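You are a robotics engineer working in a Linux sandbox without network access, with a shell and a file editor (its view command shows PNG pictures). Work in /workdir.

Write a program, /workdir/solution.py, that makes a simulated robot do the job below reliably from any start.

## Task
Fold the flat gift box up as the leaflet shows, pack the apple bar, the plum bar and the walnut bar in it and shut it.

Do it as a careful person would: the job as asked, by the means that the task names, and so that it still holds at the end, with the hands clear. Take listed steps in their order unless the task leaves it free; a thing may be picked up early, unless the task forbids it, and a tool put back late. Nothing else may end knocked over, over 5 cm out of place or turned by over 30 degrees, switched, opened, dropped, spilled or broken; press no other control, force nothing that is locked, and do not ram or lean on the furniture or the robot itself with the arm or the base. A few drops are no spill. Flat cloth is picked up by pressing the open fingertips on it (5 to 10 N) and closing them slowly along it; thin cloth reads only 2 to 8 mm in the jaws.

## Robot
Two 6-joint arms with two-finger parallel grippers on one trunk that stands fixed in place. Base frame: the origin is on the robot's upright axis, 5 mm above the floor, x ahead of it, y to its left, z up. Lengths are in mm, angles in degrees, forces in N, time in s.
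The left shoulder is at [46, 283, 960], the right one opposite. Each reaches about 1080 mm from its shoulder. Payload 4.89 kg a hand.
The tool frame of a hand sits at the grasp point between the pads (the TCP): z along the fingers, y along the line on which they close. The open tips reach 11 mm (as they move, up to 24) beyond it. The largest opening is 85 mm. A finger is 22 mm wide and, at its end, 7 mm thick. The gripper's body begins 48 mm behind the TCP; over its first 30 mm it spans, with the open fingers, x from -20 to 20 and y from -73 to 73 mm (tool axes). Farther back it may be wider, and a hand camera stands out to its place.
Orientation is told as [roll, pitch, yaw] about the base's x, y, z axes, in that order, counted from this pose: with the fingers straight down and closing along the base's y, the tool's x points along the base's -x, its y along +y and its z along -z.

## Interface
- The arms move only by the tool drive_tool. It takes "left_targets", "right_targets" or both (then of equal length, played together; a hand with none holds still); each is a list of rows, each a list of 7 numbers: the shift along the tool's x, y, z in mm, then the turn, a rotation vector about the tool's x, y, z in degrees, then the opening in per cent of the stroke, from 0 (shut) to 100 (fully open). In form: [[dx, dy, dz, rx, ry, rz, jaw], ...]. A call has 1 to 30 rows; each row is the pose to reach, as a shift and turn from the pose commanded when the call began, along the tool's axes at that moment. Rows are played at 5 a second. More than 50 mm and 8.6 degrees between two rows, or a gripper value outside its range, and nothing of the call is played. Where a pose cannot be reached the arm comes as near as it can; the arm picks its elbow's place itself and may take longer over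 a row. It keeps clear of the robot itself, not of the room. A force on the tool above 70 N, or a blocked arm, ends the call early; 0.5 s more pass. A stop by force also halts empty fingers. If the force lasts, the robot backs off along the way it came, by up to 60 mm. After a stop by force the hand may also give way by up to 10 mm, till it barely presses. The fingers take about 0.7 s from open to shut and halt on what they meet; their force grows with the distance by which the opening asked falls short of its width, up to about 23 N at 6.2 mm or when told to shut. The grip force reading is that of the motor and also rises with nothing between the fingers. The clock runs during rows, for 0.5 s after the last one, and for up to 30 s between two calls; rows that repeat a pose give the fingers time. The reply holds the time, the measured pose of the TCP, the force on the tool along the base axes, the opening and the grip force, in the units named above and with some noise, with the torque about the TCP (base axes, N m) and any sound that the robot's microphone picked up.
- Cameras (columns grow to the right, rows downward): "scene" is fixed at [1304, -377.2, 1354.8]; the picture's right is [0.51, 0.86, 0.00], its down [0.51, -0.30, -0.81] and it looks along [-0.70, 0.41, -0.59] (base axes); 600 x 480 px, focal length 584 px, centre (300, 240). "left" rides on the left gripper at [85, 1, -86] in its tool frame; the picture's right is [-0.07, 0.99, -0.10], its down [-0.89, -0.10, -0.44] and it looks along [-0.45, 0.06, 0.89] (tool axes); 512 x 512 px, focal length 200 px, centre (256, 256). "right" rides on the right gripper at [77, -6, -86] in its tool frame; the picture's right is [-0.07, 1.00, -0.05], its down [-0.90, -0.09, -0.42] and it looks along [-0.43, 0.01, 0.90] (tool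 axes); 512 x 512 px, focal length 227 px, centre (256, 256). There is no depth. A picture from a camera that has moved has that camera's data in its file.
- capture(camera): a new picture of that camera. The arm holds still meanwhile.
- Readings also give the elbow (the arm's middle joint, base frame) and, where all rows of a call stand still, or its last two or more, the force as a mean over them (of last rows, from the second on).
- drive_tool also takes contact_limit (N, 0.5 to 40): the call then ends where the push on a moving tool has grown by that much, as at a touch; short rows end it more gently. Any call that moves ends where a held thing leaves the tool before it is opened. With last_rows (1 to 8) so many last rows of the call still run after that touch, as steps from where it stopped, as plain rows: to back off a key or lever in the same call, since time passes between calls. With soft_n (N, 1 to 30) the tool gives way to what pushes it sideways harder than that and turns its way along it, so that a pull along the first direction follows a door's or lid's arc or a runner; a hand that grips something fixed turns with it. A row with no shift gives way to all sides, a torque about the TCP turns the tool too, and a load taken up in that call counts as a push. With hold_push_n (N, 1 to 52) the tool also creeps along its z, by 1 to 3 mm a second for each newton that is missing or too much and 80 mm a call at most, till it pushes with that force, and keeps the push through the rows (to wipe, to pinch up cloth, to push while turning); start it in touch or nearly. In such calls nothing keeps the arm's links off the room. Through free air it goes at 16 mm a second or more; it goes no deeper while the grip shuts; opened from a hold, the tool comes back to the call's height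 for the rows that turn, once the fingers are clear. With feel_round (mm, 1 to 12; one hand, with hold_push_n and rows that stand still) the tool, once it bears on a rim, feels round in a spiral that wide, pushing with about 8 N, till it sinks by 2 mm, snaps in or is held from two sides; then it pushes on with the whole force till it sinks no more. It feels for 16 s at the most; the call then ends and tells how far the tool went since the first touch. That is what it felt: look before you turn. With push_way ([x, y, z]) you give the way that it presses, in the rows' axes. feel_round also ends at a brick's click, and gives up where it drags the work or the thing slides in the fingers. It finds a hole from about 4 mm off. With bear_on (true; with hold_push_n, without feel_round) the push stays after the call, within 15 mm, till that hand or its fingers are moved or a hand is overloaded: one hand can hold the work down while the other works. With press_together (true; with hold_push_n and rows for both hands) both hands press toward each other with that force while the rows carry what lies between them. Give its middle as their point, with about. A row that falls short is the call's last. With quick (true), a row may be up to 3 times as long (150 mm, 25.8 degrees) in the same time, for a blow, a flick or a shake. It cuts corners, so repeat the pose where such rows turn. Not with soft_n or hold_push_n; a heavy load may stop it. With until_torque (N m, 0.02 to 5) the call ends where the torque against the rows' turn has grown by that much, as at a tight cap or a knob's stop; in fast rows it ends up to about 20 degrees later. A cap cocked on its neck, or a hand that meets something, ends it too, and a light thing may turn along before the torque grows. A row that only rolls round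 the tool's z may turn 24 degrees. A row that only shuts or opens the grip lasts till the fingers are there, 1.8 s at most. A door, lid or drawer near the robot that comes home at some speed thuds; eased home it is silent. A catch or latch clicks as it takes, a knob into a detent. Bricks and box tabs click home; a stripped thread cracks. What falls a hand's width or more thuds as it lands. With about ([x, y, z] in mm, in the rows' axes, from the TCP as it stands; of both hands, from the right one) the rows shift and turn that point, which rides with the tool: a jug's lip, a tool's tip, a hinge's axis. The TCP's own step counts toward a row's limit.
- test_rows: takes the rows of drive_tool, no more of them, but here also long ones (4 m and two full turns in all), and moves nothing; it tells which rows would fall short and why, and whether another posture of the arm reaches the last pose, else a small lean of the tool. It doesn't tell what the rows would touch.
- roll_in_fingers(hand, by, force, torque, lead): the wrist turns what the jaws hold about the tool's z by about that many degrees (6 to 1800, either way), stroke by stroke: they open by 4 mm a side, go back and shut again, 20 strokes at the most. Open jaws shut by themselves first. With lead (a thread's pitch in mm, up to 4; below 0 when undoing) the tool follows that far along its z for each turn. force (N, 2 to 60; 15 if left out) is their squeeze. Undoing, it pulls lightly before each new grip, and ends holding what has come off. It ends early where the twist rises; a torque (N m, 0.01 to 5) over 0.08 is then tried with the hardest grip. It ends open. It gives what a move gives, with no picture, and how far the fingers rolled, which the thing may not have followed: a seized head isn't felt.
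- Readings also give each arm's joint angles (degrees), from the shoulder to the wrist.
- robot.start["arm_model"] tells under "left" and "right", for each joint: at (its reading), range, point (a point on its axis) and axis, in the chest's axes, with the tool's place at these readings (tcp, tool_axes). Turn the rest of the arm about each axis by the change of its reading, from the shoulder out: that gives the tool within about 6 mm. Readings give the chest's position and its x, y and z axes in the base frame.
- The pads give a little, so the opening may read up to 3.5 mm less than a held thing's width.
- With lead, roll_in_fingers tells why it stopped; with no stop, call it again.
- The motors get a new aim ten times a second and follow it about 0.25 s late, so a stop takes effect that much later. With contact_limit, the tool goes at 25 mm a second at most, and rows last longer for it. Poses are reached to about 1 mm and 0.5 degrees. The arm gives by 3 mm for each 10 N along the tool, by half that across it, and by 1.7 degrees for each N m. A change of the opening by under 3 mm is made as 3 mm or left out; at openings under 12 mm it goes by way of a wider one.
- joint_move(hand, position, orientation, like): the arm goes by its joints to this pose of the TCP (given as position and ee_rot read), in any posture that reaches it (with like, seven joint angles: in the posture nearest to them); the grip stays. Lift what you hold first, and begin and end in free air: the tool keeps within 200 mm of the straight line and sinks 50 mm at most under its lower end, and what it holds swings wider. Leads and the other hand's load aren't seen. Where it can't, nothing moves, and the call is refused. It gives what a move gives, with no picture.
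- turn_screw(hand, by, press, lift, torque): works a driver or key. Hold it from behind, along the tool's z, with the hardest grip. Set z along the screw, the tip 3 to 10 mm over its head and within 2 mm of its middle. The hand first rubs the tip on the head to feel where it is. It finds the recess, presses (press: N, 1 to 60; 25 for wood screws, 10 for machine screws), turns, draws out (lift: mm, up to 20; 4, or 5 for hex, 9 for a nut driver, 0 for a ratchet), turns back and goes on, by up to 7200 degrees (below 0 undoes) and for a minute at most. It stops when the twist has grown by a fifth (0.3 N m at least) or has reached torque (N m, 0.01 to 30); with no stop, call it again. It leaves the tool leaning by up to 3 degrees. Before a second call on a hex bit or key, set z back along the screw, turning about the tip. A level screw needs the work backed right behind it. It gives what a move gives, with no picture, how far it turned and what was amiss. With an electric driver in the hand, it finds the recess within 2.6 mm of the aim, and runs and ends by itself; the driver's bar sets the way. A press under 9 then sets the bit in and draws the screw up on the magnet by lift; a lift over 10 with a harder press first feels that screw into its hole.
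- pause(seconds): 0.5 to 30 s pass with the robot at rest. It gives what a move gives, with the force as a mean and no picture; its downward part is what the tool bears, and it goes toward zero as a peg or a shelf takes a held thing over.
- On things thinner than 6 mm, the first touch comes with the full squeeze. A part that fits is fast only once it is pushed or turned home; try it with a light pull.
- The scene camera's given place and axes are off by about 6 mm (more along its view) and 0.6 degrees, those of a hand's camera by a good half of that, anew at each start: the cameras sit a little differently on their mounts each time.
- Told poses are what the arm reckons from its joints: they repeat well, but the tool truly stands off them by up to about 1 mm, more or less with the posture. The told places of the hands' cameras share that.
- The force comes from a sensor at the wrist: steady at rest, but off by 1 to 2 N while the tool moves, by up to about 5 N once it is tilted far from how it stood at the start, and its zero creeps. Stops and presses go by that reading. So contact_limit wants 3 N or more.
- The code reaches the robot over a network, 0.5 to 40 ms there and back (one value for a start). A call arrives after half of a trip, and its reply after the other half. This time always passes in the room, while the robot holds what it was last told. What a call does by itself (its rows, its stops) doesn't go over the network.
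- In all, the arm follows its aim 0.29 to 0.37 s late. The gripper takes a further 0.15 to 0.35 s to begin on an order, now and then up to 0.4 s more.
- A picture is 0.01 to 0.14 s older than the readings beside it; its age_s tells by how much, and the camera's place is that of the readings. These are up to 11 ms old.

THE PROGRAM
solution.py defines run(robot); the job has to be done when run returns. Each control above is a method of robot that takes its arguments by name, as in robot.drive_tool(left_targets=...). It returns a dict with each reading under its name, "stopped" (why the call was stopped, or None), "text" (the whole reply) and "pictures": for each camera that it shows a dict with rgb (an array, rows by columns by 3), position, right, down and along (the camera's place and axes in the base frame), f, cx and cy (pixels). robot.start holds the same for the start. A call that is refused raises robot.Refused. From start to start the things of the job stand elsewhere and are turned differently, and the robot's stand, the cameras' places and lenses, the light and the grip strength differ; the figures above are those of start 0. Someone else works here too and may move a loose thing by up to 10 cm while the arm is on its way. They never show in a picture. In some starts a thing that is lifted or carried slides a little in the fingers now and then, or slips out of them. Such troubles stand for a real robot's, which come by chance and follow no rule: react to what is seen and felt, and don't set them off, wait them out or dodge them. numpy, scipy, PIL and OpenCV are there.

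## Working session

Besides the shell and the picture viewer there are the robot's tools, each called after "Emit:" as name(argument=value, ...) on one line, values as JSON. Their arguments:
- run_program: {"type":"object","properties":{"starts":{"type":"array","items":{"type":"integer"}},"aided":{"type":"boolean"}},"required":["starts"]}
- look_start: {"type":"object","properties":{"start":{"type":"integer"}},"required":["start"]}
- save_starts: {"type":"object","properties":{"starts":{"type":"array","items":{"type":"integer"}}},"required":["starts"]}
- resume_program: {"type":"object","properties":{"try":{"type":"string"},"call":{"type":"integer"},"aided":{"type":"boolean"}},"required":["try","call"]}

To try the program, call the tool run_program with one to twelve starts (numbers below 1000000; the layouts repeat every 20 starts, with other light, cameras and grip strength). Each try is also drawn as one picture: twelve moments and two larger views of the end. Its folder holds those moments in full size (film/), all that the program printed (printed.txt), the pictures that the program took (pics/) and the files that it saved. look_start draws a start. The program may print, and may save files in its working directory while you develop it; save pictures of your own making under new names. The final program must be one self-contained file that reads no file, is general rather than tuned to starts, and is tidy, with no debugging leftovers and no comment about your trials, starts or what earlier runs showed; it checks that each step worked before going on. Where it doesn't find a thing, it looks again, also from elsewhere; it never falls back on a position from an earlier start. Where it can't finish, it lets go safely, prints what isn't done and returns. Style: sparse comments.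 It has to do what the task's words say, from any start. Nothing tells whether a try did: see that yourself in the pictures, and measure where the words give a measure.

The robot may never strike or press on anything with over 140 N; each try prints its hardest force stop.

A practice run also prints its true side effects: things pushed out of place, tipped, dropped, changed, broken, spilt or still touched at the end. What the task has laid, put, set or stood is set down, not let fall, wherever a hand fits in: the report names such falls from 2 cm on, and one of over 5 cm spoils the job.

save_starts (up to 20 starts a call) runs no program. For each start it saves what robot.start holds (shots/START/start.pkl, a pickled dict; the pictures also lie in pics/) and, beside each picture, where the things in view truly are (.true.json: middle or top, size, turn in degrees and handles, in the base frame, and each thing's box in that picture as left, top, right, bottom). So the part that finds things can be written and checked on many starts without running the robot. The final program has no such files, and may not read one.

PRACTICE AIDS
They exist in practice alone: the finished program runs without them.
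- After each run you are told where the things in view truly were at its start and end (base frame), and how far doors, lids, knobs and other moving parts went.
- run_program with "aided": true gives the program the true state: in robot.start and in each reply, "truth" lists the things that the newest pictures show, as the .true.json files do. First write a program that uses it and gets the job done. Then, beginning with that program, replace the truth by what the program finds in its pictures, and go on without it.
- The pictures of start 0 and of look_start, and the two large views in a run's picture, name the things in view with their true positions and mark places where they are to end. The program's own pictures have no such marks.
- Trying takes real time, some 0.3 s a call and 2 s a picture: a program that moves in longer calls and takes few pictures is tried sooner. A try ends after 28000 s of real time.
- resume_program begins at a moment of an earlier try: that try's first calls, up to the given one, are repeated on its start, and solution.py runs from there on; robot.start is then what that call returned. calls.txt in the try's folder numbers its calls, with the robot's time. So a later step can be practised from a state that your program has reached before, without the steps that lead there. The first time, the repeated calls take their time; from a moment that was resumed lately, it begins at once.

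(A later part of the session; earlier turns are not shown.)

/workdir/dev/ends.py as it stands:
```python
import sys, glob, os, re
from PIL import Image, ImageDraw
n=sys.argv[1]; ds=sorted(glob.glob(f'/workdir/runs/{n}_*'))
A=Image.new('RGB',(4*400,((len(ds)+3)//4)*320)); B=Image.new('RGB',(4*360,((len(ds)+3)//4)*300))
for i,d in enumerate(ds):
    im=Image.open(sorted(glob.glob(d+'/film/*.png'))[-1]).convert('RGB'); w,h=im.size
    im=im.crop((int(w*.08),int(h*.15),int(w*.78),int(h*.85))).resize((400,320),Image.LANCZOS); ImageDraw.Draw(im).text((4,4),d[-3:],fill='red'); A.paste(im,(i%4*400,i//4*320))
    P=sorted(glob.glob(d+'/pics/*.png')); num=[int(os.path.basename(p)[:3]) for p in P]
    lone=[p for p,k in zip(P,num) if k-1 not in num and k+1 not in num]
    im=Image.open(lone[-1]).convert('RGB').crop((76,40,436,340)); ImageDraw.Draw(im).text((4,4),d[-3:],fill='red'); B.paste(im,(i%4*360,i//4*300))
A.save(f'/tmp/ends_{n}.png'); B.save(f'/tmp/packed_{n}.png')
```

View /tmp/ends_066.png

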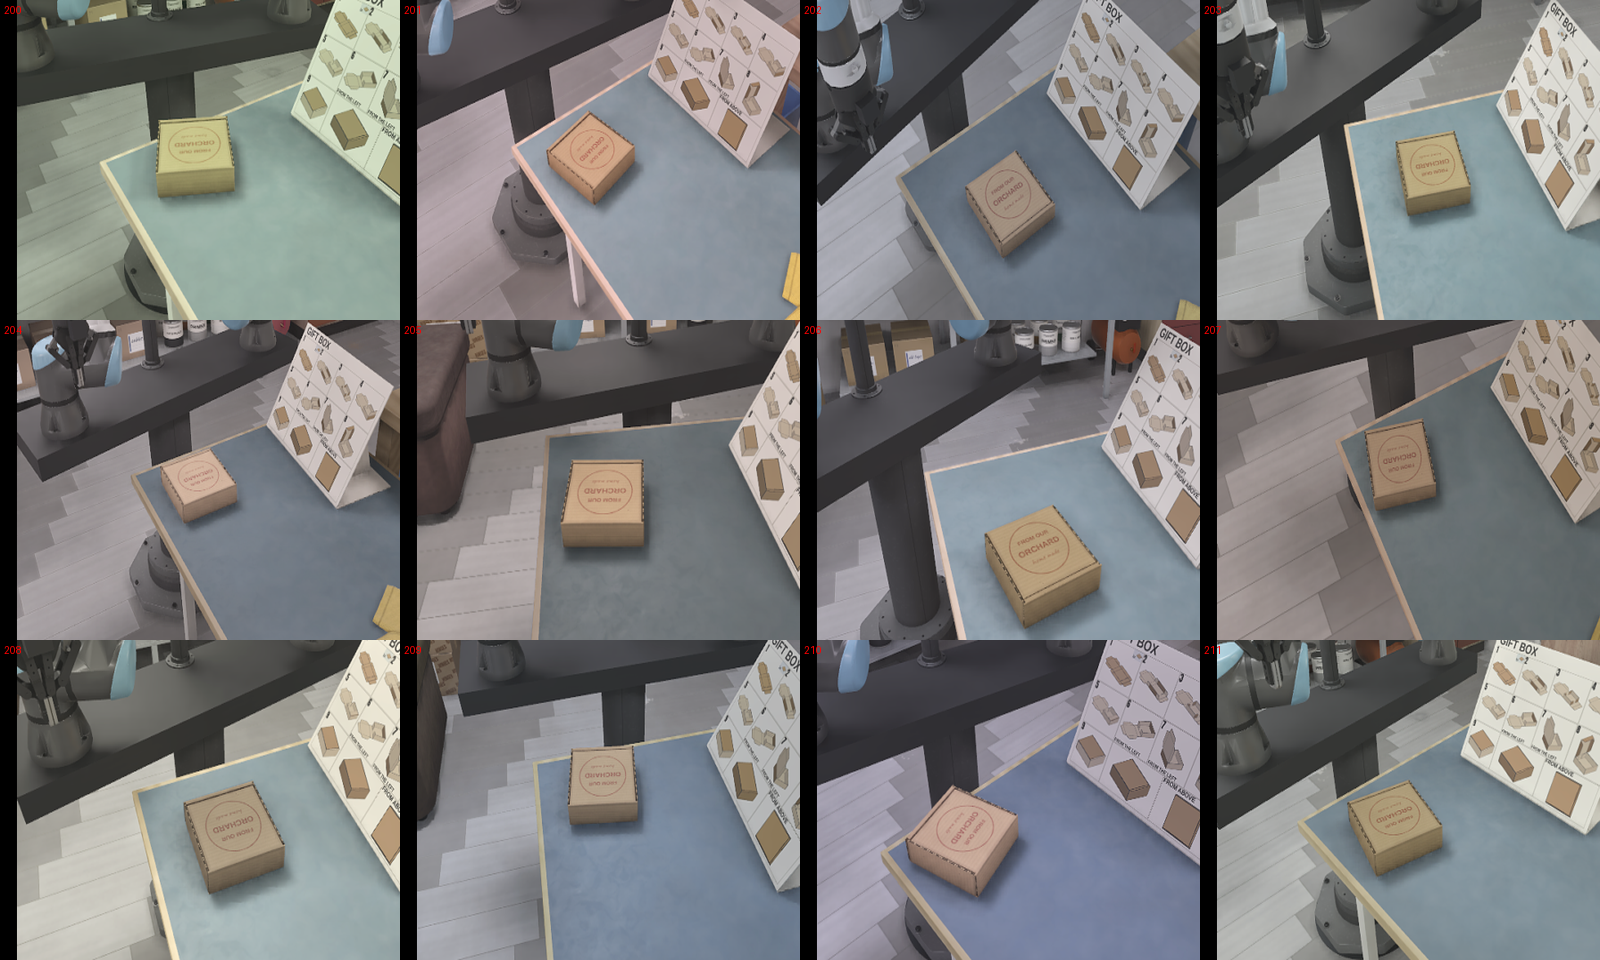

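View /tmp/packed_066.png

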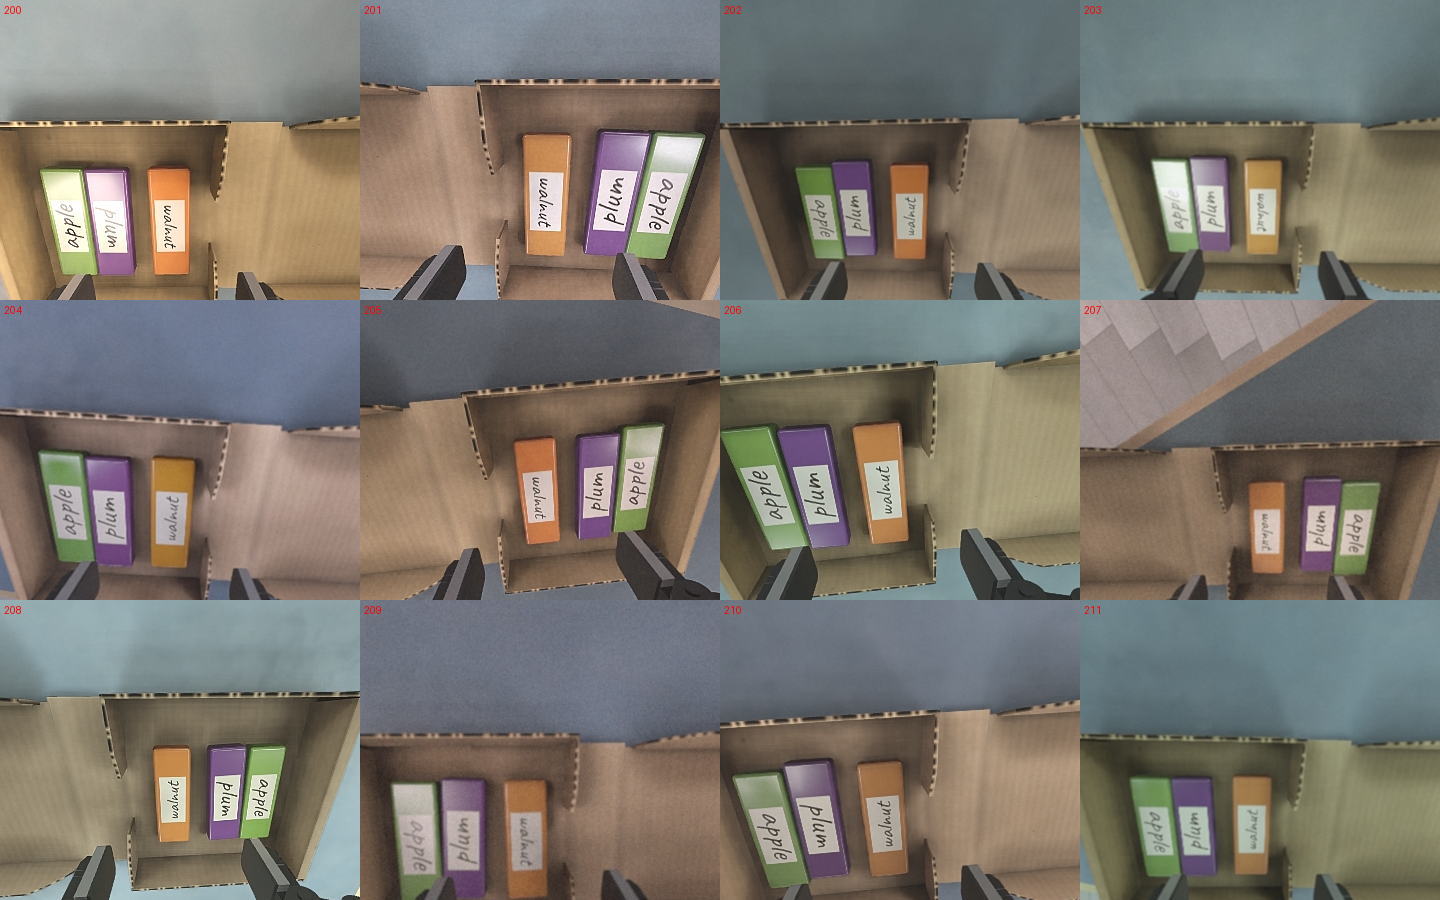

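Emit:
run_program(starts=[212,213,214,215,216,217,218,219,48122,730503,9146,365788])

```text
start 212: the program ran to its end; ended at 716 s after 433 calls; force stops 0; side effects: none; picture: runs/067_start212/film.png
truly, at the start (base frame, mm): flat gift box middle [610.0, -245.0, 744.0], turned -109.0 degrees; apple bar middle [818.0, -75.0, 751.0], turned -115.0 degrees; flat gift box inside top [612.0, -246.0, 746.0], turned -109.0 degrees; plum bar middle [682.0, -20.0, 751.0], turned 2.0 degrees; walnut bar middle [483.0, -17.0, 751.0], turned 86.0 degrees; leaflet middle [709.0, 132.0, 875.0], turned -6.0 degrees; flat gift box right side middle [576.0, -345.0, 744.0], turned to 0.0 degrees (shut 90.0, open 0.0); flat gift box right back ear middle [680.0, -381.0, 744.0], turned to 0.0 degrees (shut 90.0, open 0.0); flat gift box right front ear middle [470.0, -308.0, 744.0], turned to -0.0 degrees (shut 90.0, open 0.0); flat gift box back wall middle [715.0, -282.0, 744.0], turned to -0.0 degrees (shut 90.0, open 0.0); flat gift box left front ear middle [539.0, -109.0, 744.0], turned to -0.0 degrees (shut 90.0, open 0.0); flat gift box front wall middle [506.0, -209.0, 744.0], turned to -0.0 degrees (shut 90.0, open 0.0); flat gift box right lid wing middle [786.0, -408.0, 744.0], turned to 0.0 degrees (shut 90.0, open 0.0); flat gift box wall top middle [480.0, -200.0, 744.0], turned to -0.0 degrees (shut 90.0, open 0.0); flat gift box inner wall middle [454.0, -191.0, 744.0], turned to 0.0 degrees (shut 90.0, open 0.0); flat gift box left side middle [645.0, -146.0, 744.0], turned to 0.0 degrees (shut 90.0, open 0.0)
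truly, at the end (base frame, mm): flat gift box right lid wing middle [481.0, -367.0, 773.0], turned to 87.8 degrees (shut 90.0, open 0.0); flat gift box right side middle [478.0, -370.0, 768.0], turned to 89.9 degrees (shut 90.0, open 0.0); flat gift box lid middle [511.0, -295.0, 791.0], turned to 90.4 degrees (shut 90.0, open 0.0); flat gift box wall top middle [429.0, -264.0, 792.0], turned to 91.3 degrees (shut 90.0, open 0.0); flat gift box lid flap middle [436.0, -267.0, 771.0], turned to 89.8 degrees (shut 90.0, open 0.0); flat gift box inner wall middle [433.0, -265.0, 768.0], turned to 87.9 degrees (shut 90.0, open 0.0); flat gift box front wall middle [426.0, -263.0, 768.0], turned to 89.4 degrees (shut 90.0, open 0.0); flat gift box back wall middle [588.0, -324.0, 768.0], turned to 90.2 degrees (shut 90.0, open 0.0); flat gift box left lid wing middle [536.0, -222.0, 773.0], turned to 87.8 degrees (shut 90.0, open 0.0); flat gift box left side middle [536.0, -217.0, 768.0], turned to 89.6 degrees (shut 90.0, open 0.0)
truly, parts that move: flat gift box right side turns from 90 (shut) to 0 (open) degrees: 0 at the start, 0 to 155.1 on the way, 89.9 at the end; flat gift box right back ear turns from 90 (shut) to 0 (open) degrees: 0 at the start, -59.9 to 162.9 on the way, 91.9 at the end; flat gift box right front ear turns from 90 (shut) to 0 (open) degrees: -0 at the start, -60 to 153.2 on the way, 89.6 at the end; flat gift box back wall turns from 90 (shut) to 0 (open) degrees: -0 at the start, -0 to 90.6 on the way, 90.2 at the end; flat gift box left front ear turns from 90 (shut) to 0 (open) degrees: -0 at the start, -50.4 to 152.5 on the way, 89.6 at the end; flat gift box front wall turns from 90 (shut) to 0 (open) degrees: -0 at the start, -0 to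 90.6 on the way, 89.4 at the end; flat gift box right lid wing turns from 90 (shut) to 0 (open) degrees: 0 at the start, 0 to 139.3 on the way, 87.8 at the end; flat gift box wall top turns from 90 (shut) to 0 (open) degrees: -0 at the start, -0 to 92.7 on the way, 91.3 at the end

start 213: the program ran to its end; ended at 654 s after 384 calls; force stops 0; side effects: none; picture: runs/067_start213/film.png
truly, at the start (base frame, mm): flat gift box middle [523.0, -177.0, 744.0], turned -133.0 degrees; apple bar middle [694.0, -9.0, 752.0], turned 8.0 degrees; flat gift box inside top [524.0, -179.0, 745.0], turned -133.0 degrees; plum bar middle [499.0, 58.0, 752.0], turned -92.0 degrees; walnut bar middle [612.0, 71.0, 752.0], turned -12.0 degrees; leaflet middle [642.0, 228.0, 875.0], turned -9.0 degrees; flat gift box lid middle [682.0, -324.0, 744.0], turned to -0.0 degrees (shut 90.0, open 0.0); flat gift box back wall middle [605.0, -253.0, 744.0], turned to -0.0 degrees (shut 90.0, open 0.0); flat gift box right lid wing middle [620.0, -397.0, 744.0], turned to 0.0 degrees (shut 90.0, open 0.0); flat gift box left lid wing middle [749.0, -256.0, 744.0], turned to 0.0 degrees (shut 90.0, open 0.0); flat gift box lid flap middle [756.0, -393.0, 744.0], turned to 0.0 degrees (shut 90.0, open 0.0); flat gift box right back ear middle [533.0, -330.0, 744.0], turned to 0.0 degrees (shut 90.0, open 0.0); flat gift box left back ear middle [676.0, -175.0, 744.0], turned to 0.0 degrees (shut 90.0, open 0.0); flat gift box left front ear middle [512.0, -24.0, 744.0], turned to -0.0 degrees (shut 90.0, open 0.0); flat gift box right side middle [452.0, -255.0, 744.0], turned to 0.0 degrees (shut 90.0, open 0.0); flat gift box left side middle [595.0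, -100.0, 744.0], turned to -0.0 degrees (shut 90.0, open 0.0)
truly, at the end (base frame, mm): leaflet middle [642.0, 228.0, 875.0], turned -9.0 degrees; flat gift box right lid wing middle [485.0, -256.0, 773.0], turned to 87.8 degrees (shut 90.0, open 0.0); flat gift box right side middle [482.0, -259.0, 768.0], turned to 90.0 degrees (shut 90.0, open 0.0); flat gift box lid middle [507.0, -181.0, 791.0], turned to 90.4 degrees (shut 90.0, open 0.0); flat gift box wall top middle [421.0, -160.0, 792.0], turned to 92.2 degrees (shut 90.0, open 0.0)
truly, parts that move: flat gift box lid turns from 90 (shut) to 0 (open) degrees: -0 at the start, -1.2 to 90.4 on the way, 90.4 at the end; flat gift box back wall turns from 90 (shut) to 0 (open) degrees: -0 at the start, -0.1 to 90.5 on the way, 90 at the end; flat gift box right lid wing turns from 90 (shut) to 0 (open) degrees: 0 at the start, 0 to 143.3 on the way, 87.8 at the end; flat gift box left lid wing turns from 90 (shut) to 0 (open) degrees: 0 at the start, 0 to 144.8 on the way, 87.9 at the end; flat gift box lid flap turns from 90 (shut) to 0 (open) degrees: 0 at the start, 0 to 138.9 on the way, 89.8 at the end; flat gift box right back ear turns from 90 (shut) to 0 (open) degrees: 0 at the start, -63.2 to 162.4 on the way, 91.7 at the end; flat gift box left back ear turns from 90 (shut) to 0 (open) degrees: 0 at the start, -54.1 to 161 on the way, 90.6 at the end; flat gift box left front ear turns from 90 (shut) to 0 (open) degrees: -0 at the start, -54.2 to 151.9 on the way, 89.6 at the end

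start 214: the program ran to its end; ended at 645 s after 376 calls; force stops 0; side effects: none; picture: runs/067_start214/film.png
truly, at the start (base frame, mm): flat gift box middle [625.0, -200.0, 740.0], turned -104.0 degrees; apple bar middle [549.0, 32.0, 747.0], turned 62.0 degrees; flat gift box inside top [626.0, -200.0, 741.0], turned -104.0 degrees; plum bar middle [780.0, 20.0, 747.0], turned -31.0 degrees; walnut bar middle [665.0, 4.0, 747.0], turned -160.0 degrees; flat gift box right side middle [600.0, -302.0, 740.0], turned to 0.0 degrees (shut 90.0, open 0.0); flat gift box right front ear middle [491.0, -276.0, 740.0], turned to -0.0 degrees (shut 90.0, open 0.0); flat gift box right back ear middle [707.0, -328.0, 740.0], turned to 0.0 degrees (shut 90.0, open 0.0); leaflet middle [775.0, 190.0, 871.0], turned -6.0 degrees; flat gift box front wall middle [517.0, -174.0, 740.0], turned to -0.0 degrees (shut 90.0, open 0.0); flat gift box back wall middle [732.0, -226.0, 740.0], turned to -0.0 degrees (shut 90.0, open 0.0); flat gift box wall top middle [490.0, -167.0, 740.0], turned to -0.0 degrees (shut 90.0, open 0.0); flat gift box inner wall middle [464.0, -161.0, 740.0], turned to 0.0 degrees (shut 90.0, open 0.0); flat gift box right lid wing middle [815.0, -344.0, 740.0], turned to 0.0 degrees (shut 90.0, open 0.0); flat gift box left side middle [649.0, -97.0, 740.0], turned to 0.0 degrees (shut 90.0, open 0.0); flat gift box left front ear middle [540.0, -71.0, 740.0], turned to -0.0 degrees (shut 90.0, open 0.0)
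truly, at the end (base frame, mm): flat gift box right lid wing middle [541.0, -261.0, 769.0], turned to 87.8 degrees (shut 90.0, open 0.0); flat gift box right side middle [539.0, -265.0, 764.0], turned to 89.7 degrees (shut 90.0, open 0.0); flat gift box wall top middle [463.0, -176.0, 788.0], turned to 91.0 degrees (shut 90.0, open 0.0); flat gift box lid middle [551.0, -184.0, 788.0], turned to 89.7 degrees (shut 90.0, open 0.0); flat gift box lid flap middle [470.0, -176.0, 768.0], turned to 90.5 degrees (shut 90.0, open 0.0); flat gift box front wall middle [460.0, -176.0, 764.0], turned to 89.4 degrees (shut 90.0, open 0.0); flat gift box inner wall middle [467.0, -176.0, 764.0], turned to 88.1 degrees (shut 90.0, open 0.0)
truly, parts that move: flat gift box right side turns from 90 (shut) to 0 (open) degrees: 0 at the start, 0 to 154.6 on the way, 89.7 at the end; flat gift box right front ear turns from 90 (shut) to 0 (open) degrees: -0 at the start, -58.5 to 154 on the way, 89.6 at the end; flat gift box right back ear turns from 90 (shut) to 0 (open) degrees: 0 at the start, -58.5 to 161.9 on the way, 91.1 at the end; flat gift box front wall turns from 90 (shut) to 0 (open) degrees: -0 at the start, -0 to 90.6 on the way, 89.4 at the end; flat gift box back wall turns from 90 (shut) to 0 (open) degrees: -0 at the start, -0.1 to 90.6 on the way, 90.3 at the end; flat gift box wall top turns from 90 (shut) to 0 (open) degrees: -0 at the start, -0 to 92.5 on the way, 91 at the end; flat gift box inner wall turns from 90 (shut) to 0 (open) degrees: 0 at the start, 0 to 127.3 on the way, 88.1 at the end; flat gift box right lid wing turns from 90 (shut) to 0 (open) degrees: 0 at the start, 0 to 140.7 on the way, 87.8 at the end

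start 215: the program ran to its end; ended at 755 s after 457 calls; force stops 0; side effects: none; picture: runs/067_start215/film.png
truly, at the start (base frame, mm): flat gift box middle [377.0, -64.0, 739.0], turned -73.0 degrees; apple bar middle [513.0, 144.0, 746.0], turned -164.0 degrees; flat gift box inside top [379.0, -64.0, 740.0], turned -73.0 degrees; plum bar middle [781.0, 73.0, 746.0], turned 79.0 degrees; walnut bar middle [628.0, 162.0, 746.0], turned -177.0 degrees; leaflet middle [511.0, 327.0, 870.0], turned 1.0 degrees; flat gift box right lid wing middle [615.0, -92.0, 739.0], turned to 0.0 degrees (shut 90.0, open 0.0); flat gift box right back ear middle [513.0, -133.0, 739.0], turned to 0.0 degrees (shut 90.0, open 0.0); flat gift box left side middle [347.0, 37.0, 739.0], turned to 0.0 degrees (shut 90.0, open 0.0); flat gift box left back ear middle [452.0, 69.0, 739.0], turned to 0.0 degrees (shut 90.0, open 0.0); flat gift box lid middle [584.0, -2.0, 739.0], turned to 0.0 degrees (shut 90.0, open 0.0); flat gift box left front ear middle [239.0, 4.0, 739.0], turned to -0.0 degrees (shut 90.0, open 0.0); flat gift box lid flap middle [681.0, 27.0, 739.0], turned to 0.0 degrees (shut 90.0, open 0.0); flat gift box back wall middle [483.0, -32.0, 739.0], turned to -0.0 degrees (shut 90.0, open 0.0); flat gift box right side middle [408.0, -165.0, 739.0], turned to 0.0 degrees (shut 90.0, open 0.0); flat gift box left lid wing middle [560.0, 91.0, 739.0], turned to 0.0 degrees (shut 90.0, open 0.0)
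truly, at the end (base frame, mm): leaflet middle [511.0, 327.0, 870.0], turned 1.0 degrees; flat gift box wall top middle [466.0, -162.0, 787.0], turned to 87.3 degrees (shut 90.0, open 0.0)
truly, parts that move: flat gift box right lid wing turns from 90 (shut) to 0 (open) degrees: 0 at the start, 0 to 140.7 on the way, 87.8 at the end; flat gift box right back ear turns from 90 (shut) to 0 (open) degrees: 0 at the start, -53.9 to 162.4 on the way, 91.7 at the end; flat gift box left side turns from 90 (shut) to 0 (open) degrees: 0 at the start, 0 to 157.3 on the way, 89.8 at the end; flat gift box left back ear turns from 90 (shut) to 0 (open) degrees: 0 at the start, -67.3 to 163 on the way, 92.1 at the end; flat gift box lid turns from 90 (shut) to 0 (open) degrees: 0 at the start, -0.9 to 89.1 on the way, 89.1 at the end; flat gift box left front ear turns from 90 (shut) to 0 (open) degrees: -0 at the start, -67.3 to 153.1 on the way, 89.6 at the end; flat gift box lid flap turns from 90 (shut) to 0 (open) degrees: 0 at the start, 0 to 140.2 on the way, 91.1 at the end; flat gift box back wall turns from 90 (shut) to 0 (open) degrees: -0 at the start, -0.3 to 90.6 on the way, 90.5 at the end

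start 216: the program ran to its end; ended at 657 s after 378 calls; force stops 0; side effects: none; picture: runs/067_start216/film.png
truly, at the start (base frame, mm): flat gift box middle [671.0, -94.0, 740.0], turned -89.0 degrees; apple bar middle [466.0, 148.0, 746.0], turned -8.0 degrees; flat gift box inside top [673.0, -94.0, 741.0], turned -89.0 degrees; plum bar middle [623.0, 125.0, 746.0], turned 125.0 degrees; walnut bar middle [768.0, 143.0, 746.0], turned -78.0 degrees; leaflet middle [638.0, 310.0, 871.0], turned 5.0 degrees; flat gift box right front ear middle [560.0, -201.0, 740.0], turned to -0.0 degrees (shut 90.0, open 0.0); flat gift box wall top middle [533.0, -96.0, 740.0], turned to -0.0 degrees (shut 90.0, open 0.0); flat gift box front wall middle [560.0, -95.0, 740.0], turned to -0.0 degrees (shut 90.0, open 0.0); flat gift box inner wall middle [506.0, -96.0, 740.0], turned to 0.0 degrees (shut 90.0, open 0.0); flat gift box right side middle [673.0, -199.0, 740.0], turned to 0.0 degrees (shut 90.0, open 0.0); flat gift box left front ear middle [557.0, 10.0, 740.0], turned to -0.0 degrees (shut 90.0, open 0.0); flat gift box left side middle [670.0, 12.0, 740.0], turned to 0.0 degrees (shut 90.0, open 0.0); flat gift box left back ear middle [780.0, 13.0, 740.0], turned to 0.0 degrees (shut 90.0, open 0.0); flat gift box right back ear middle [783.0, -198.0, 740.0], turned to 0.0 degrees (shut 90.0, open 0.0); flat gift box back wall middle [782.0, -92.0, 740.0], turned to -0.0 degrees (shut 90.0, open 0.0)
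truly, at the end (base frame, mm): leaflet middle [638.0, 310.0, 871.0], turned 5.0 degrees; flat gift box right lid wing middle [554.0, -234.0, 769.0], turned to 87.8 degrees (shut 90.0, open 0.0); flat gift box right side middle [552.0, -238.0, 764.0], turned to 89.9 degrees (shut 90.0, open 0.0); flat gift box wall top middle [469.0, -156.0, 788.0], turned to 89.5 degrees (shut 90.0, open 0.0)
truly, parts that move: flat gift box right front ear turns from 90 (shut) to 0 (open) degrees: -0 at the start, -61.8 to 152 on the way, 89.6 at the end; flat gift box wall top turns from 90 (shut) to 0 (open) degrees: -0 at the start, -0 to 90.9 on the way, 89.5 at the end; flat gift box front wall turns from 90 (shut) to 0 (open) degrees: -0 at the start, -0 to 90.6 on the way, 89.4 at the end; flat gift box inner wall turns from 90 (shut) to 0 (open) degrees: 0 at the start, 0 to 129.8 on the way, 89.6 at the end; flat gift box right side turns from 90 (shut) to 0 (open) degrees: 0 at the start, 0 to 155.6 on the way, 89.9 at the end; flat gift box left front ear turns from 90 (shut) to 0 (open) degrees: -0 at the start, -55.3 to 153.6 on the way, 89.6 at the end; flat gift box left side turns from 90 (shut) to 0 (open) degrees: 0 at the start, 0 to 153.7 on the way, 90.4 at the end; flat gift box left back ear turns from 90 (shut) to 0 (open) degrees: 0 at the start, -55.2 to 162.9 on the way, 91.8 at the end

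start 217: the program ran to its end; ended at 677 s after 403 calls; force stops 0; side effects: none; picture: runs/067_start217/film.png
truly, at the start (base frame, mm): flat gift box middle [638.0, -97.0, 732.0], turned -99.0 degrees; apple bar middle [474.0, 144.0, 740.0], turned -79.0 degrees; flat gift box inside top [640.0, -98.0, 734.0], turned -99.0 degrees; plum bar middle [781.0, 149.0, 740.0], turned -137.0 degrees; walnut bar middle [606.0, 123.0, 740.0], turned 168.0 degrees; leaflet middle [685.0, 330.0, 864.0], turned -2.0 degrees; flat gift box right side middle [621.0, -202.0, 732.0], turned to 0.0 degrees (shut 90.0, open 0.0); flat gift box left front ear middle [543.0, 24.0, 732.0], turned to -0.0 degrees (shut 90.0, open 0.0); flat gift box right back ear middle [730.0, -219.0, 732.0], turned to 0.0 degrees (shut 90.0, open 0.0); flat gift box right front ear middle [510.0, -184.0, 732.0], turned to -0.0 degrees (shut 90.0, open 0.0); flat gift box left side middle [654.0, 7.0, 732.0], turned to 0.0 degrees (shut 90.0, open 0.0); flat gift box back wall middle [747.0, -115.0, 732.0], turned to -0.0 degrees (shut 90.0, open 0.0); flat gift box front wall middle [528.0, -80.0, 732.0], turned to -0.0 degrees (shut 90.0, open 0.0); flat gift box wall top middle [501.0, -76.0, 732.0], turned to -0.0 degrees (shut 90.0, open 0.0); flat gift box inner wall middle [475.0, -71.0, 732.0], turned to 0.0 degrees (shut 90.0, open 0.0); flat gift box right lid wing middle [840.0, -226.0, 732.0], turned to 0.0 degrees (shut 90.0, open 0.0)
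truly, at the end (base frame, mm): leaflet middle [685.0, 330.0, 864.0], turned -2.0 degrees
truly, parts that move: flat gift box right side turns from 90 (shut) to 0 (open) degrees: 0 at the start, 0 to 155.3 on the way, 90.3 at the end; flat gift box left front ear turns from 90 (shut) to 0 (open) degrees: -0 at the start, -57.1 to 153.3 on the way, 89.6 at the end; flat gift box right back ear turns from 90 (shut) to 0 (open) degrees: 0 at the start, -60.8 to 162.2 on the way, 90.1 at the end; flat gift box right front ear turns from 90 (shut) to 0 (open) degrees: -0 at the start, -60.8 to 152.9 on the way, 89.6 at the end; flat gift box left side turns from 90 (shut) to 0 (open) degrees: 0 at the start, 0 to 154.2 on the way, 90.6 at the end; flat gift box back wall turns from 90 (shut) to 0 (open) degrees: -0 at the start, -0 to 90.5 on the way, 89.8 at the end; flat gift box front wall turns from 90 (shut) to 0 (open) degrees: -0 at the start, -0 to 90.6 on the way, 89.4 at the end; flat gift box wall top turns from 90 (shut) to 0 (open) degrees: -0 at the start, -0 to 92 on the way, 90.5 at the end

start 218: the program ran to its end; ended at 657 s after 386 calls; force stops 0; side effects: none; picture: runs/067_start218/film.png
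truly, at the start (base frame, mm): flat gift box middle [549.0, -170.0, 740.0], turned -105.0 degrees; apple bar middle [569.0, 24.0, 748.0], turned -90.0 degrees; flat gift box inside top [550.0, -171.0, 742.0], turned -105.0 degrees; plum bar middle [818.0, -31.0, 748.0], turned 1.0 degrees; walnut bar middle [436.0, 95.0, 748.0], turned 164.0 degrees; leaflet middle [690.0, 185.0, 872.0], turned -12.0 degrees; flat gift box right back ear middle [628.0, -301.0, 740.0], turned to 0.0 degrees (shut 90.0, open 0.0); flat gift box right lid wing middle [736.0, -319.0, 740.0], turned to 0.0 degrees (shut 90.0, open 0.0); flat gift box back wall middle [656.0, -199.0, 740.0], turned to -0.0 degrees (shut 90.0, open 0.0); flat gift box lid middle [757.0, -226.0, 740.0], turned to 0.0 degrees (shut 90.0, open 0.0); flat gift box right side middle [521.0, -272.0, 740.0], turned to 0.0 degrees (shut 90.0, open 0.0); flat gift box lid flap middle [855.0, -252.0, 740.0], turned to 0.0 degrees (shut 90.0, open 0.0); flat gift box left back ear middle [682.0, -97.0, 740.0], turned to 0.0 degrees (shut 90.0, open 0.0); flat gift box left lid wing middle [785.0, -135.0, 740.0], turned to 0.0 degrees (shut 90.0, open 0.0); flat gift box left front ear middle [467.0, -39.0, 740.0], turned to -0.0 degrees (shut 90.0, open 0.0); flat gift box left side middle [576.0, -68.0, 740.0], turned to 0.0 degrees (shut 90.0, open 0.0)
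truly, at the end (base frame, mm): flat gift box inside top [545.0, -187.0, 742.0], turned -96.0 degrees; flat gift box right lid wing middle [537.0, -264.0, 768.0], turned to 87.8 degrees (shut 90.0, open 0.0); flat gift box right side middle [535.0, -268.0, 765.0], turned to 89.5 degrees (shut 90.0, open 0.0); flat gift box wall top middle [461.0, -178.0, 788.0], turned to 92.2 degrees (shut 90.0, open 0.0); leaflet middle [690.0, 185.0, 872.0], turned -12.0 degrees; flat gift box lid middle [549.0, -187.0, 787.0], turned to 91.1 degrees (shut 90.0, open 0.0); flat gift box lid flap middle [468.0, -179.0, 765.0], turned to 89.1 degrees (shut 90.0, open 0.0); flat gift box front wall middle [457.0, -178.0, 765.0], turned to 89.4 degrees (shut 90.0, open 0.0); flat gift box inner wall middle [465.0, -178.0, 765.0], turned to 87.0 degrees (shut 90.0, open 0.0)
truly, parts that move: flat gift box right back ear turns from 90 (shut) to 0 (open) degrees: 0 at the start, -61.7 to 163.2 on the way, 92 at the end; flat gift box right lid wing turns from 90 (shut) to 0 (open) degrees: 0 at the start, 0 to 140.2 on the way, 87.8 at the end; flat gift box back wall turns from 90 (shut) to 0 (open) degrees: -0 at the start, -0.2 to 90.6 on the way, 90.2 at the end; flat gift box lid turns from 90 (shut) to 0 (open) degrees: 0 at the start, -1.3 to 91.1 on the way, 91.1 at the end; flat gift box right side turns from 90 (shut) to 0 (open) degrees: 0 at the start, 0 to 155.6 on the way, 89.5 at the end; flat gift box lid flap turns from 90 (shut) to 0 (open) degrees: 0 at the start, 0 to 139.1 on the way, 89.1 at the end; flat gift box left back ear turns from 90 (shut) to 0 (open) degrees: 0 at the start, -56.4 to 161.1 on the way, 91.9 at the end; flat gift box left lid wing turns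 from 90 (shut) to 0 (open) degrees: 0 at the start, 0 to 145.9 on the way, 87.9 at the end

start 219: the program ran to its end; ended at 301 s after 174 calls; force stops 0; side effects: none; picture: runs/067_start219/film.png
truly, at the start (base frame, mm): flat gift box middle [658.0, 47.0, 747.0], turned -93.0 degrees; apple bar middle [444.0, 226.0, 755.0], turned -5.0 degrees; flat gift box inside top [659.0, 46.0, 749.0], turned -93.0 degrees; plum bar middle [606.0, 258.0, 755.0], turned 56.0 degrees; walnut bar middle [835.0, 303.0, 755.0], turned -179.0 degrees; leaflet middle [605.0, 422.0, 879.0], turned 12.0 degrees; flat gift box right front ear middle [540.0, -53.0, 747.0], turned to -0.0 degrees (shut 90.0, open 0.0); flat gift box right side middle [653.0, -59.0, 747.0], turned to 0.0 degrees (shut 90.0, open 0.0); flat gift box front wall middle [547.0, 52.0, 747.0], turned to -0.0 degrees (shut 90.0, open 0.0); flat gift box wall top middle [520.0, 53.0, 747.0], turned to -0.0 degrees (shut 90.0, open 0.0); flat gift box inner wall middle [493.0, 55.0, 747.0], turned to 0.0 degrees (shut 90.0, open 0.0); flat gift box right back ear middle [763.0, -64.0, 747.0], turned to 0.0 degrees (shut 90.0, open 0.0); flat gift box left front ear middle [551.0, 157.0, 747.0], turned to -0.0 degrees (shut 90.0, open 0.0); flat gift box back wall middle [768.0, 41.0, 747.0], turned to -0.0 degrees (shut 90.0, open 0.0); flat gift box left side middle [663.0, 152.0, 747.0], turned to 0.0 degrees (shut 90.0, open 0.0); flat gift box left back ear middle [773.0, 146.0, 747.0], turned to 0.0 degrees (shut 90.0, open 0.0)
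truly, at the end (base frame, mm): flat gift box middle [666.0, 46.0, 747.0], turned -93.0 degrees; apple bar middle [444.0, 226.0, 755.0], turned -5.0 degrees; flat gift box inside top [668.0, 46.0, 749.0], turned -93.0 degrees; plum bar middle [606.0, 258.0, 755.0], turned 56.0 degrees; walnut bar middle [835.0, 303.0, 755.0], turned -179.0 degrees; leaflet middle [605.0, 422.0, 879.0], turned 12.0 degrees
truly, parts that move: flat gift box right front ear turns from 90 (shut) to 0 (open) degrees: -0 at the start, -58.5 to 152.4 on the way, 90.9 at the end; flat gift box right side turns from 90 (shut) to 0 (open) degrees: 0 at the start, 0 to 154.6 on the way, 90.8 at the end; flat gift box front wall turns from 90 (shut) to 0 (open) degrees: -0 at the start, -0 to 0.1 on the way, 0 at the end; flat gift box wall top turns from 90 (shut) to 0 (open) degrees: -0 at the start, -0 to -0 on the way, -0 at the end; flat gift box inner wall turns from 90 (shut) to 0 (open) degrees: 0 at the start, 0 to 0 on the way, -0 at the end; flat gift box right back ear turns from 90 (shut) to 0 (open) degrees: 0 at the start, -58.4 to 161.9 on the way, 96.6 at the end; flat gift box left front ear turns from 90 (shut) to 0 (open) degrees: -0 at the start, -57.9 to 154.7 on the way, 88.1 at the end; flat gift box back wall turns from 90 (shut) to 0 (open) degrees: -0 at the start, -0 to -0 on the way, 0 at the end
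Stopped: an ear would not stay bent. Not done: folding the ears, locking the front wall, folding the back wall, folding the lid's wings and flap, packing the apple bar, packing the plum bar, packing the walnut bar, raising the lid, shutting the lid.

start 48122: the program ran to its end; ended at 692 s after 400 calls; force stops 0; side effects: none; picture: runs/067_start48122/film.png
truly, at the start (base frame, mm): flat gift box middle [625.0, -230.0, 751.0], turned 85.0 degrees; apple bar middle [457.0, -8.0, 759.0], turned 15.0 degrees; flat gift box inside top [623.0, -229.0, 753.0], turned 85.0 degrees; plum bar middle [604.0, -49.0, 759.0], turned -26.0 degrees; walnut bar middle [853.0, -88.0, 759.0], turned -36.0 degrees; leaflet middle [658.0, 130.0, 882.0], turned -14.0 degrees; flat gift box left side middle [616.0, -335.0, 751.0], turned to 0.0 degrees (shut 90.0, open 0.0); flat gift box left front ear middle [728.0, -344.0, 751.0], turned to -0.0 degrees (shut 90.0, open 0.0); flat gift box left back ear middle [506.0, -325.0, 751.0], turned to 0.0 degrees (shut 90.0, open 0.0); flat gift box right side middle [634.0, -124.0, 751.0], turned to 0.0 degrees (shut 90.0, open 0.0); flat gift box front wall middle [735.0, -239.0, 751.0], turned to -0.0 degrees (shut 90.0, open 0.0); flat gift box right back ear middle [524.0, -115.0, 751.0], turned to 0.0 degrees (shut 90.0, open 0.0); flat gift box wall top middle [762.0, -241.0, 751.0], turned to -0.0 degrees (shut 90.0, open 0.0); flat gift box inner wall middle [789.0, -243.0, 751.0], turned to 0.0 degrees (shut 90.0, open 0.0); flat gift box back wall middle [514.0, -220.0, 751.0], turned to -0.0 degrees (shut 90.0, open 0.0); flat gift box right front ear middle [746.0, -134.0, 751.0], turned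 to -0.0 degrees (shut 90.0, open 0.0)
truly, at the end (base frame, mm): flat gift box left lid wing middle [549.0, -306.0, 780.0], turned to 87.8 degrees (shut 90.0, open 0.0); flat gift box left side middle [549.0, -311.0, 775.0], turned to 89.6 degrees (shut 90.0, open 0.0); flat gift box lid middle [569.0, -231.0, 799.0], turned to 89.7 degrees (shut 90.0, open 0.0); flat gift box back wall middle [491.0, -207.0, 775.0], turned to 90.4 degrees (shut 90.0, open 0.0); flat gift box wall top middle [653.0, -258.0, 799.0], turned to 92.4 degrees (shut 90.0, open 0.0); flat gift box lid flap middle [647.0, -256.0, 779.0], turned to 90.5 degrees (shut 90.0, open 0.0); leaflet middle [658.0, 130.0, 882.0], turned -14.0 degrees; flat gift box inner wall middle [650.0, -257.0, 775.0], turned to 86.8 degrees (shut 90.0, open 0.0); flat gift box front wall middle [657.0, -259.0, 775.0], turned to 89.4 degrees (shut 90.0, open 0.0)
truly, parts that move: flat gift box left side turns from 90 (shut) to 0 (open) degrees: 0 at the start, 0 to 153.4 on the way, 89.6 at the end; flat gift box left front ear turns from 90 (shut) to 0 (open) degrees: -0 at the start, -54.2 to 155.9 on the way, 89.6 at the end; flat gift box left back ear turns from 90 (shut) to 0 (open) degrees: 0 at the start, -54.2 to 162.1 on the way, 91.3 at the end; flat gift box right side turns from 90 (shut) to 0 (open) degrees: 0 at the start, 0 to 154.1 on the way, 89.8 at the end; flat gift box front wall turns from 90 (shut) to 0 (open) degrees: -0 at the start, -0 to 90.6 on the way, 89.4 at the end; flat gift box right back ear turns from 90 (shut) to 0 (open) degrees: 0 at the start, -56.6 to 161.5 on the way, 90.1 at the end; flat gift box wall top turns from 90 (shut) to 0 (open) degrees: -0 at the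 start, -0 to 95.1 on the way, 92.4 at the end; flat gift box inner wall turns from 90 (shut) to 0 (open) degrees: 0 at the start, 0 to 131.7 on the way, 86.8 at the end

start 730503: the program ran to its end; ended at 637 s after 372 calls; force stops 0; side effects: none; picture: runs/067_start730503/film.png
truly, at the start (base frame, mm): flat gift box middle [510.0, -74.0, 742.0], turned -153.0 degrees; apple bar middle [639.0, 59.0, 749.0], turned 119.0 degrees; flat gift box inside top [511.0, -76.0, 744.0], turned -153.0 degrees; plum bar middle [526.0, 163.0, 749.0], turned 148.0 degrees; walnut bar middle [720.0, -5.0, 749.0], turned -109.0 degrees; leaflet middle [709.0, 237.0, 874.0], turned -27.0 degrees; flat gift box back wall middle [561.0, -173.0, 742.0], turned to -0.0 degrees (shut 90.0, open 0.0); flat gift box lid middle [608.0, -267.0, 742.0], turned to 0.0 degrees (shut 90.0, open 0.0); flat gift box left back ear middle [654.0, -125.0, 742.0], turned to 0.0 degrees (shut 90.0, open 0.0); flat gift box left front ear middle [554.0, 74.0, 742.0], turned to -0.0 degrees (shut 90.0, open 0.0); flat gift box left lid wing middle [695.0, -227.0, 742.0], turned to 0.0 degrees (shut 90.0, open 0.0); flat gift box right back ear middle [466.0, -220.0, 742.0], turned to 0.0 degrees (shut 90.0, open 0.0); flat gift box right lid wing middle [524.0, -313.0, 742.0], turned to 0.0 degrees (shut 90.0, open 0.0); flat gift box inner wall middle [436.0, 73.0, 742.0], turned to 0.0 degrees (shut 90.0, open 0.0); flat gift box wall top middle [448.0, 49.0, 742.0], turned to -0.0 degrees (shut 90.0, open 0.0); flat gift box left side middle [605.0, -27.0, 742.0], turned to 0.0 degrees (shut 90.0, open 0.0)
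truly, at the end (base frame, mm): flat gift box inside top [518.0, -70.0, 744.0], turned -124.0 degrees; leaflet middle [709.0, 237.0, 874.0], turned -27.0 degrees
truly, parts that move: flat gift box back wall turns from 90 (shut) to 0 (open) degrees: -0 at the start, -0.3 to 90.6 on the way, 90.1 at the end; flat gift box lid turns from 90 (shut) to 0 (open) degrees: 0 at the start, -1.2 to 90.5 on the way, 90.5 at the end; flat gift box left back ear turns from 90 (shut) to 0 (open) degrees: 0 at the start, -48.6 to 162.2 on the way, 91.6 at the end; flat gift box left front ear turns from 90 (shut) to 0 (open) degrees: -0 at the start, -48.6 to 153.5 on the way, 89.6 at the end; flat gift box left lid wing turns from 90 (shut) to 0 (open) degrees: 0 at the start, 0 to 136.9 on the way, 87.8 at the end; flat gift box right back ear turns from 90 (shut) to 0 (open) degrees: 0 at the start, -63.7 to 162.9 on the way, 91.9 at the end; flat gift box right lid wing turns from 90 (shut) to 0 (open) degrees: 0 at the start, 0 to 141.8 on the way, 87.8 at the end; flat gift box inner wall turns from 90 (shut) to 0 (open) degrees: 0 at the start, 0 to 127.6 on the way, 87 at the end

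start 9146: the program ran to its end; ended at 644 s after 381 calls; force stops 0; side effects: none; picture: runs/067_start9146/film.png
truly, at the start (base frame, mm): flat gift box middle [668.0, -134.0, 737.0], turned 68.0 degrees; apple bar middle [897.0, -22.0, 744.0], turned -99.0 degrees; flat gift box inside top [666.0, -133.0, 738.0], turned 68.0 degrees; plum bar middle [528.0, 188.0, 744.0], turned -37.0 degrees; walnut bar middle [678.0, 126.0, 744.0], turned -175.0 degrees; leaflet middle [793.0, 275.0, 868.0], turned -32.0 degrees; flat gift box left side middle [628.0, -231.0, 737.0], turned to 0.0 degrees (shut 90.0, open 0.0); flat gift box left back ear middle [526.0, -189.0, 737.0], turned to 0.0 degrees (shut 90.0, open 0.0); flat gift box left front ear middle [732.0, -274.0, 737.0], turned to -0.0 degrees (shut 90.0, open 0.0); flat gift box back wall middle [565.0, -92.0, 737.0], turned to -0.0 degrees (shut 90.0, open 0.0); flat gift box front wall middle [770.0, -176.0, 737.0], turned to -0.0 degrees (shut 90.0, open 0.0); flat gift box wall top middle [796.0, -186.0, 737.0], turned to -0.0 degrees (shut 90.0, open 0.0); flat gift box left lid wing middle [429.0, -139.0, 737.0], turned to 0.0 degrees (shut 90.0, open 0.0); flat gift box inner wall middle [821.0, -196.0, 737.0], turned to 0.0 degrees (shut 90.0, open 0.0); flat gift box right side middle [708.0, -36.0, 737.0], turned to 0.0 degrees (shut 90.0, open 0.0); flat gift box lid middle [468.0, -52.0, 737.0], turned to 0.0 degrees (shut 90.0, open 0.0)
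truly, at the end (base frame, mm): 
truly, parts that move: flat gift box left side turns from 90 (shut) to 0 (open) degrees: 0 at the start, 0 to 153.5 on the way, 89.4 at the end; flat gift box left back ear turns from 90 (shut) to 0 (open) degrees: 0 at the start, -54.7 to 161.6 on the way, 91.1 at the end; flat gift box left front ear turns from 90 (shut) to 0 (open) degrees: -0 at the start, -54.7 to 153.9 on the way, 89.6 at the end; flat gift box back wall turns from 90 (shut) to 0 (open) degrees: -0 at the start, -0.7 to 90.5 on the way, 90.5 at the end; flat gift box front wall turns from 90 (shut) to 0 (open) degrees: -0 at the start, -0 to 90.6 on the way, 89.4 at the end; flat gift box wall top turns from 90 (shut) to 0 (open) degrees: -0 at the start, -0.2 to 93.8 on the way, 92.1 at the end; flat gift box left lid wing turns from 90 (shut) to 0 (open) degrees: 0 at the start, 0 to 141.3 on the way, 87.7 at the end; flat gift box inner wall turns from 90 (shut) to 0 (open) degrees: 0 at the start, 0 to 123.8 on the way, 87.1 at the end

start 365788: the program ran to its end; ended at 694 s after 414 calls; force stops 0; side effects: none; picture: runs/067_start365788/film.png
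truly, at the start (base frame, mm): flat gift box middle [423.0, -217.0, 748.0], turned -105.0 degrees; apple bar middle [453.0, 5.0, 756.0], turned 150.0 degrees; flat gift box inside top [425.0, -218.0, 750.0], turned -105.0 degrees; plum bar middle [786.0, -59.0, 756.0], turned 142.0 degrees; walnut bar middle [618.0, -29.0, 756.0], turned -169.0 degrees; leaflet middle [599.0, 164.0, 879.0], turned -16.0 degrees; flat gift box right lid wing middle [610.0, -366.0, 748.0], turned to 0.0 degrees (shut 90.0, open 0.0); flat gift box right back ear middle [502.0, -348.0, 748.0], turned to 0.0 degrees (shut 90.0, open 0.0); flat gift box lid middle [632.0, -273.0, 748.0], turned to 0.0 degrees (shut 90.0, open 0.0); flat gift box lid flap middle [729.0, -299.0, 748.0], turned to 0.0 degrees (shut 90.0, open 0.0); flat gift box back wall middle [530.0, -246.0, 748.0], turned to -0.0 degrees (shut 90.0, open 0.0); flat gift box right side middle [396.0, -319.0, 748.0], turned to 0.0 degrees (shut 90.0, open 0.0); flat gift box left lid wing middle [660.0, -182.0, 748.0], turned to 0.0 degrees (shut 90.0, open 0.0); flat gift box left side middle [450.0, -115.0, 748.0], turned to 0.0 degrees (shut 90.0, open 0.0); flat gift box left back ear middle [557.0, -144.0, 748.0], turned to 0.0 degrees (shut 90.0, open 0.0); flat gift box left front ear middle [342.0, -86.0, 748.0], turned to -0.0 degrees (shut 90.0, open 0.0)
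truly, at the end (base frame, mm): flat gift box inside top [478.0, -216.0, 750.0], turned -102.0 degrees; flat gift box right lid wing middle [463.0, -292.0, 777.0], turned to 87.9 degrees (shut 90.0, open 0.0); flat gift box right side middle [460.0, -296.0, 772.0], turned to 90.1 degrees (shut 90.0, open 0.0); leaflet middle [599.0, 164.0, 879.0], turned -16.0 degrees; flat gift box lid middle [481.0, -217.0, 795.0], turned to 90.8 degrees (shut 90.0, open 0.0); flat gift box wall top middle [394.0, -199.0, 796.0], turned to 93.6 degrees (shut 90.0, open 0.0); flat gift box lid flap middle [401.0, -201.0, 775.0], turned to 89.4 degrees (shut 90.0, open 0.0); flat gift box back wall middle [561.0, -233.0, 772.0], turned to 89.9 degrees (shut 90.0, open 0.0); flat gift box inner wall middle [398.0, -200.0, 772.0], turned to 85.5 degrees (shut 90.0, open 0.0); flat gift box front wall middle [391.0, -198.0, 772.0], turned to 89.4 degrees (shut 90.0, open 0.0)
truly, parts that move: flat gift box right lid wing turns from 90 (shut) to 0 (open) degrees: 0 at the start, 0 to 144.3 on the way, 87.9 at the end; flat gift box right back ear turns from 90 (shut) to 0 (open) degrees: 0 at the start, -61.4 to 161.8 on the way, 90.9 at the end; flat gift box lid turns from 90 (shut) to 0 (open) degrees: 0 at the start, -1.3 to 90.8 on the way, 90.8 at the end; flat gift box lid flap turns from 90 (shut) to 0 (open) degrees: 0 at the start, 0 to 143.1 on the way, 89.4 at the end; flat gift box back wall turns from 90 (shut) to 0 (open) degrees: -0 at the start, -0.3 to 90.6 on the way, 89.9 at the end; flat gift box right side turns from 90 (shut) to 0 (open) degrees: 0 at the start, 0 to 155.5 on the way, 90.1 at the end; flat gift box left lid wing turns from 90 (shut) to 0 (open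) degrees: 0 at the start, 0 to 141.1 on the way, 87.9 at the end; flat gift box left side turns from 90 (shut) to 0 (open) degrees: 0 at the start, 0 to 152.7 on the way, 90.1 at the end
```

```bash
cd /workdir; ls runs/067_start219/pics | grep png | tr '\n' ' '; python3 - <<'E'
import glob
from PIL import Image
P=sorted(glob.glob('/workdir/runs/067_start219/pics/*.png'))[-3:]
ims=[Image.open(p).convert('RGB') for p in P]; M=Image.new('RGB',(sum(i.width for i in ims),512)); x=0
for i in ims: M.paste(i,(x,0)); x+=i.width
M.save('/tmp/e219.png')
E
cat runs/067_start219/pics/$(ls runs/067_start219/pics | grep json | tail -1); cat dev/off.py; python3 dev/ends.py 067
```

```text
000_left.png 000_right.png 000_scene.png 004_left.png 005_right.png 009_left.png 010_right.png 013_left.png 014_right.png 027_left.png 028_right.png 029_scene.png 033_left.png 034_right.png 039_left.png 040_right.png 049_left.png 050_right.png 051_scene.png 057_right.png 062_left.png 063_right.png 068_left.png 069_right.png 081_left.png 082_right.png 083_scene.png 089_left.png 094_left.png 095_right.png 100_left.png 101_right.png 119_left.png 120_right.png 125_left.png 126_right.png 143_left.png 144_right.png 145_scene.png 148_left.png 149_right.png 153_left.png 154_right.png 171_left.png 172_right.png 173_scene.png 176_left.png 177_right.png 181_left.png 182_right.png 199_left.png 200_right.png 201_scene.png {"position": [1416.9, -66.9, 1324.1], "right": [0.19, 0.9818, 0.0], "down": [0.5455, -0.1056, -0.8314], "along": [-0.8163, 0.158, -0.5556], "f": 527.5, "cx": 300.0, "cy": 240.0, "age_s": 0.119}"""offline helpers: load state and pictures of a run"""
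import sys, json, glob, os
from PIL import Image, ImageDraw
for f in ('a_core','b_blank','c_vision','d_reach','e_motion','f_poses','g_bench','h_job'): exec(compile(open(f'/workdir/dev/{f}.py').read(),f,'exec'))
np.set_printoptions(suppress=True, precision=2)
def state(run,k):
    l=[x for x in open(f'/workdir/runs/{run}/states.txt') if x.startswith(f'({k},')][0]
    d=eval(l)[2]; E=Eyes(None); A=lambda d:{k:np.array(v) for k,v in d.items()}
    E.errors,E.card,E.table=A(d['errors']),A(d['card']),A(d['table'])
    return d,E,Frame(*d['box'])
def view(E,f):
    p=json.load(open(f.replace('.png','.json'))); p['rgb']=np.array(Image.open(f).convert('RGB'))
    v=E.view(f.split('_')[-1][:-4],p); v.rgb=p['rgb']; return v
def pics(run,*ns): return [glob.glob(f'/workdir/runs/{run}/pics/{n:03d}_*.png')[0] for n in ns]
def draw(views,box,slabs,out='/tmp/m.png'):
    M=Image.new('RGB',(560*len(views),512))
    for k,v in enumerate(views):
        im=Image.fromarray(v.rgb); d=ImageDraw.Draw(im)
        for x,y in v.project(box.world(rim_points(slabs,6))): d.point((x,y),fill=(255,255,255))
        m=outline_marks(v,box,slabs,4); ms=np.nan_to_num(misses(v,box,m),nan=99)
        for (x,y),e in zip(v.project(box.world(m[0])),ms): d.ellipse((x-2,y-2,x+2,y+2),fill=(0,255,0) if abs(e)<2 else (255,0,0))
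        M.paste(im,(560*k,0))
    if os.path.exists(out): os.remove(out)
    M.save(out)
```

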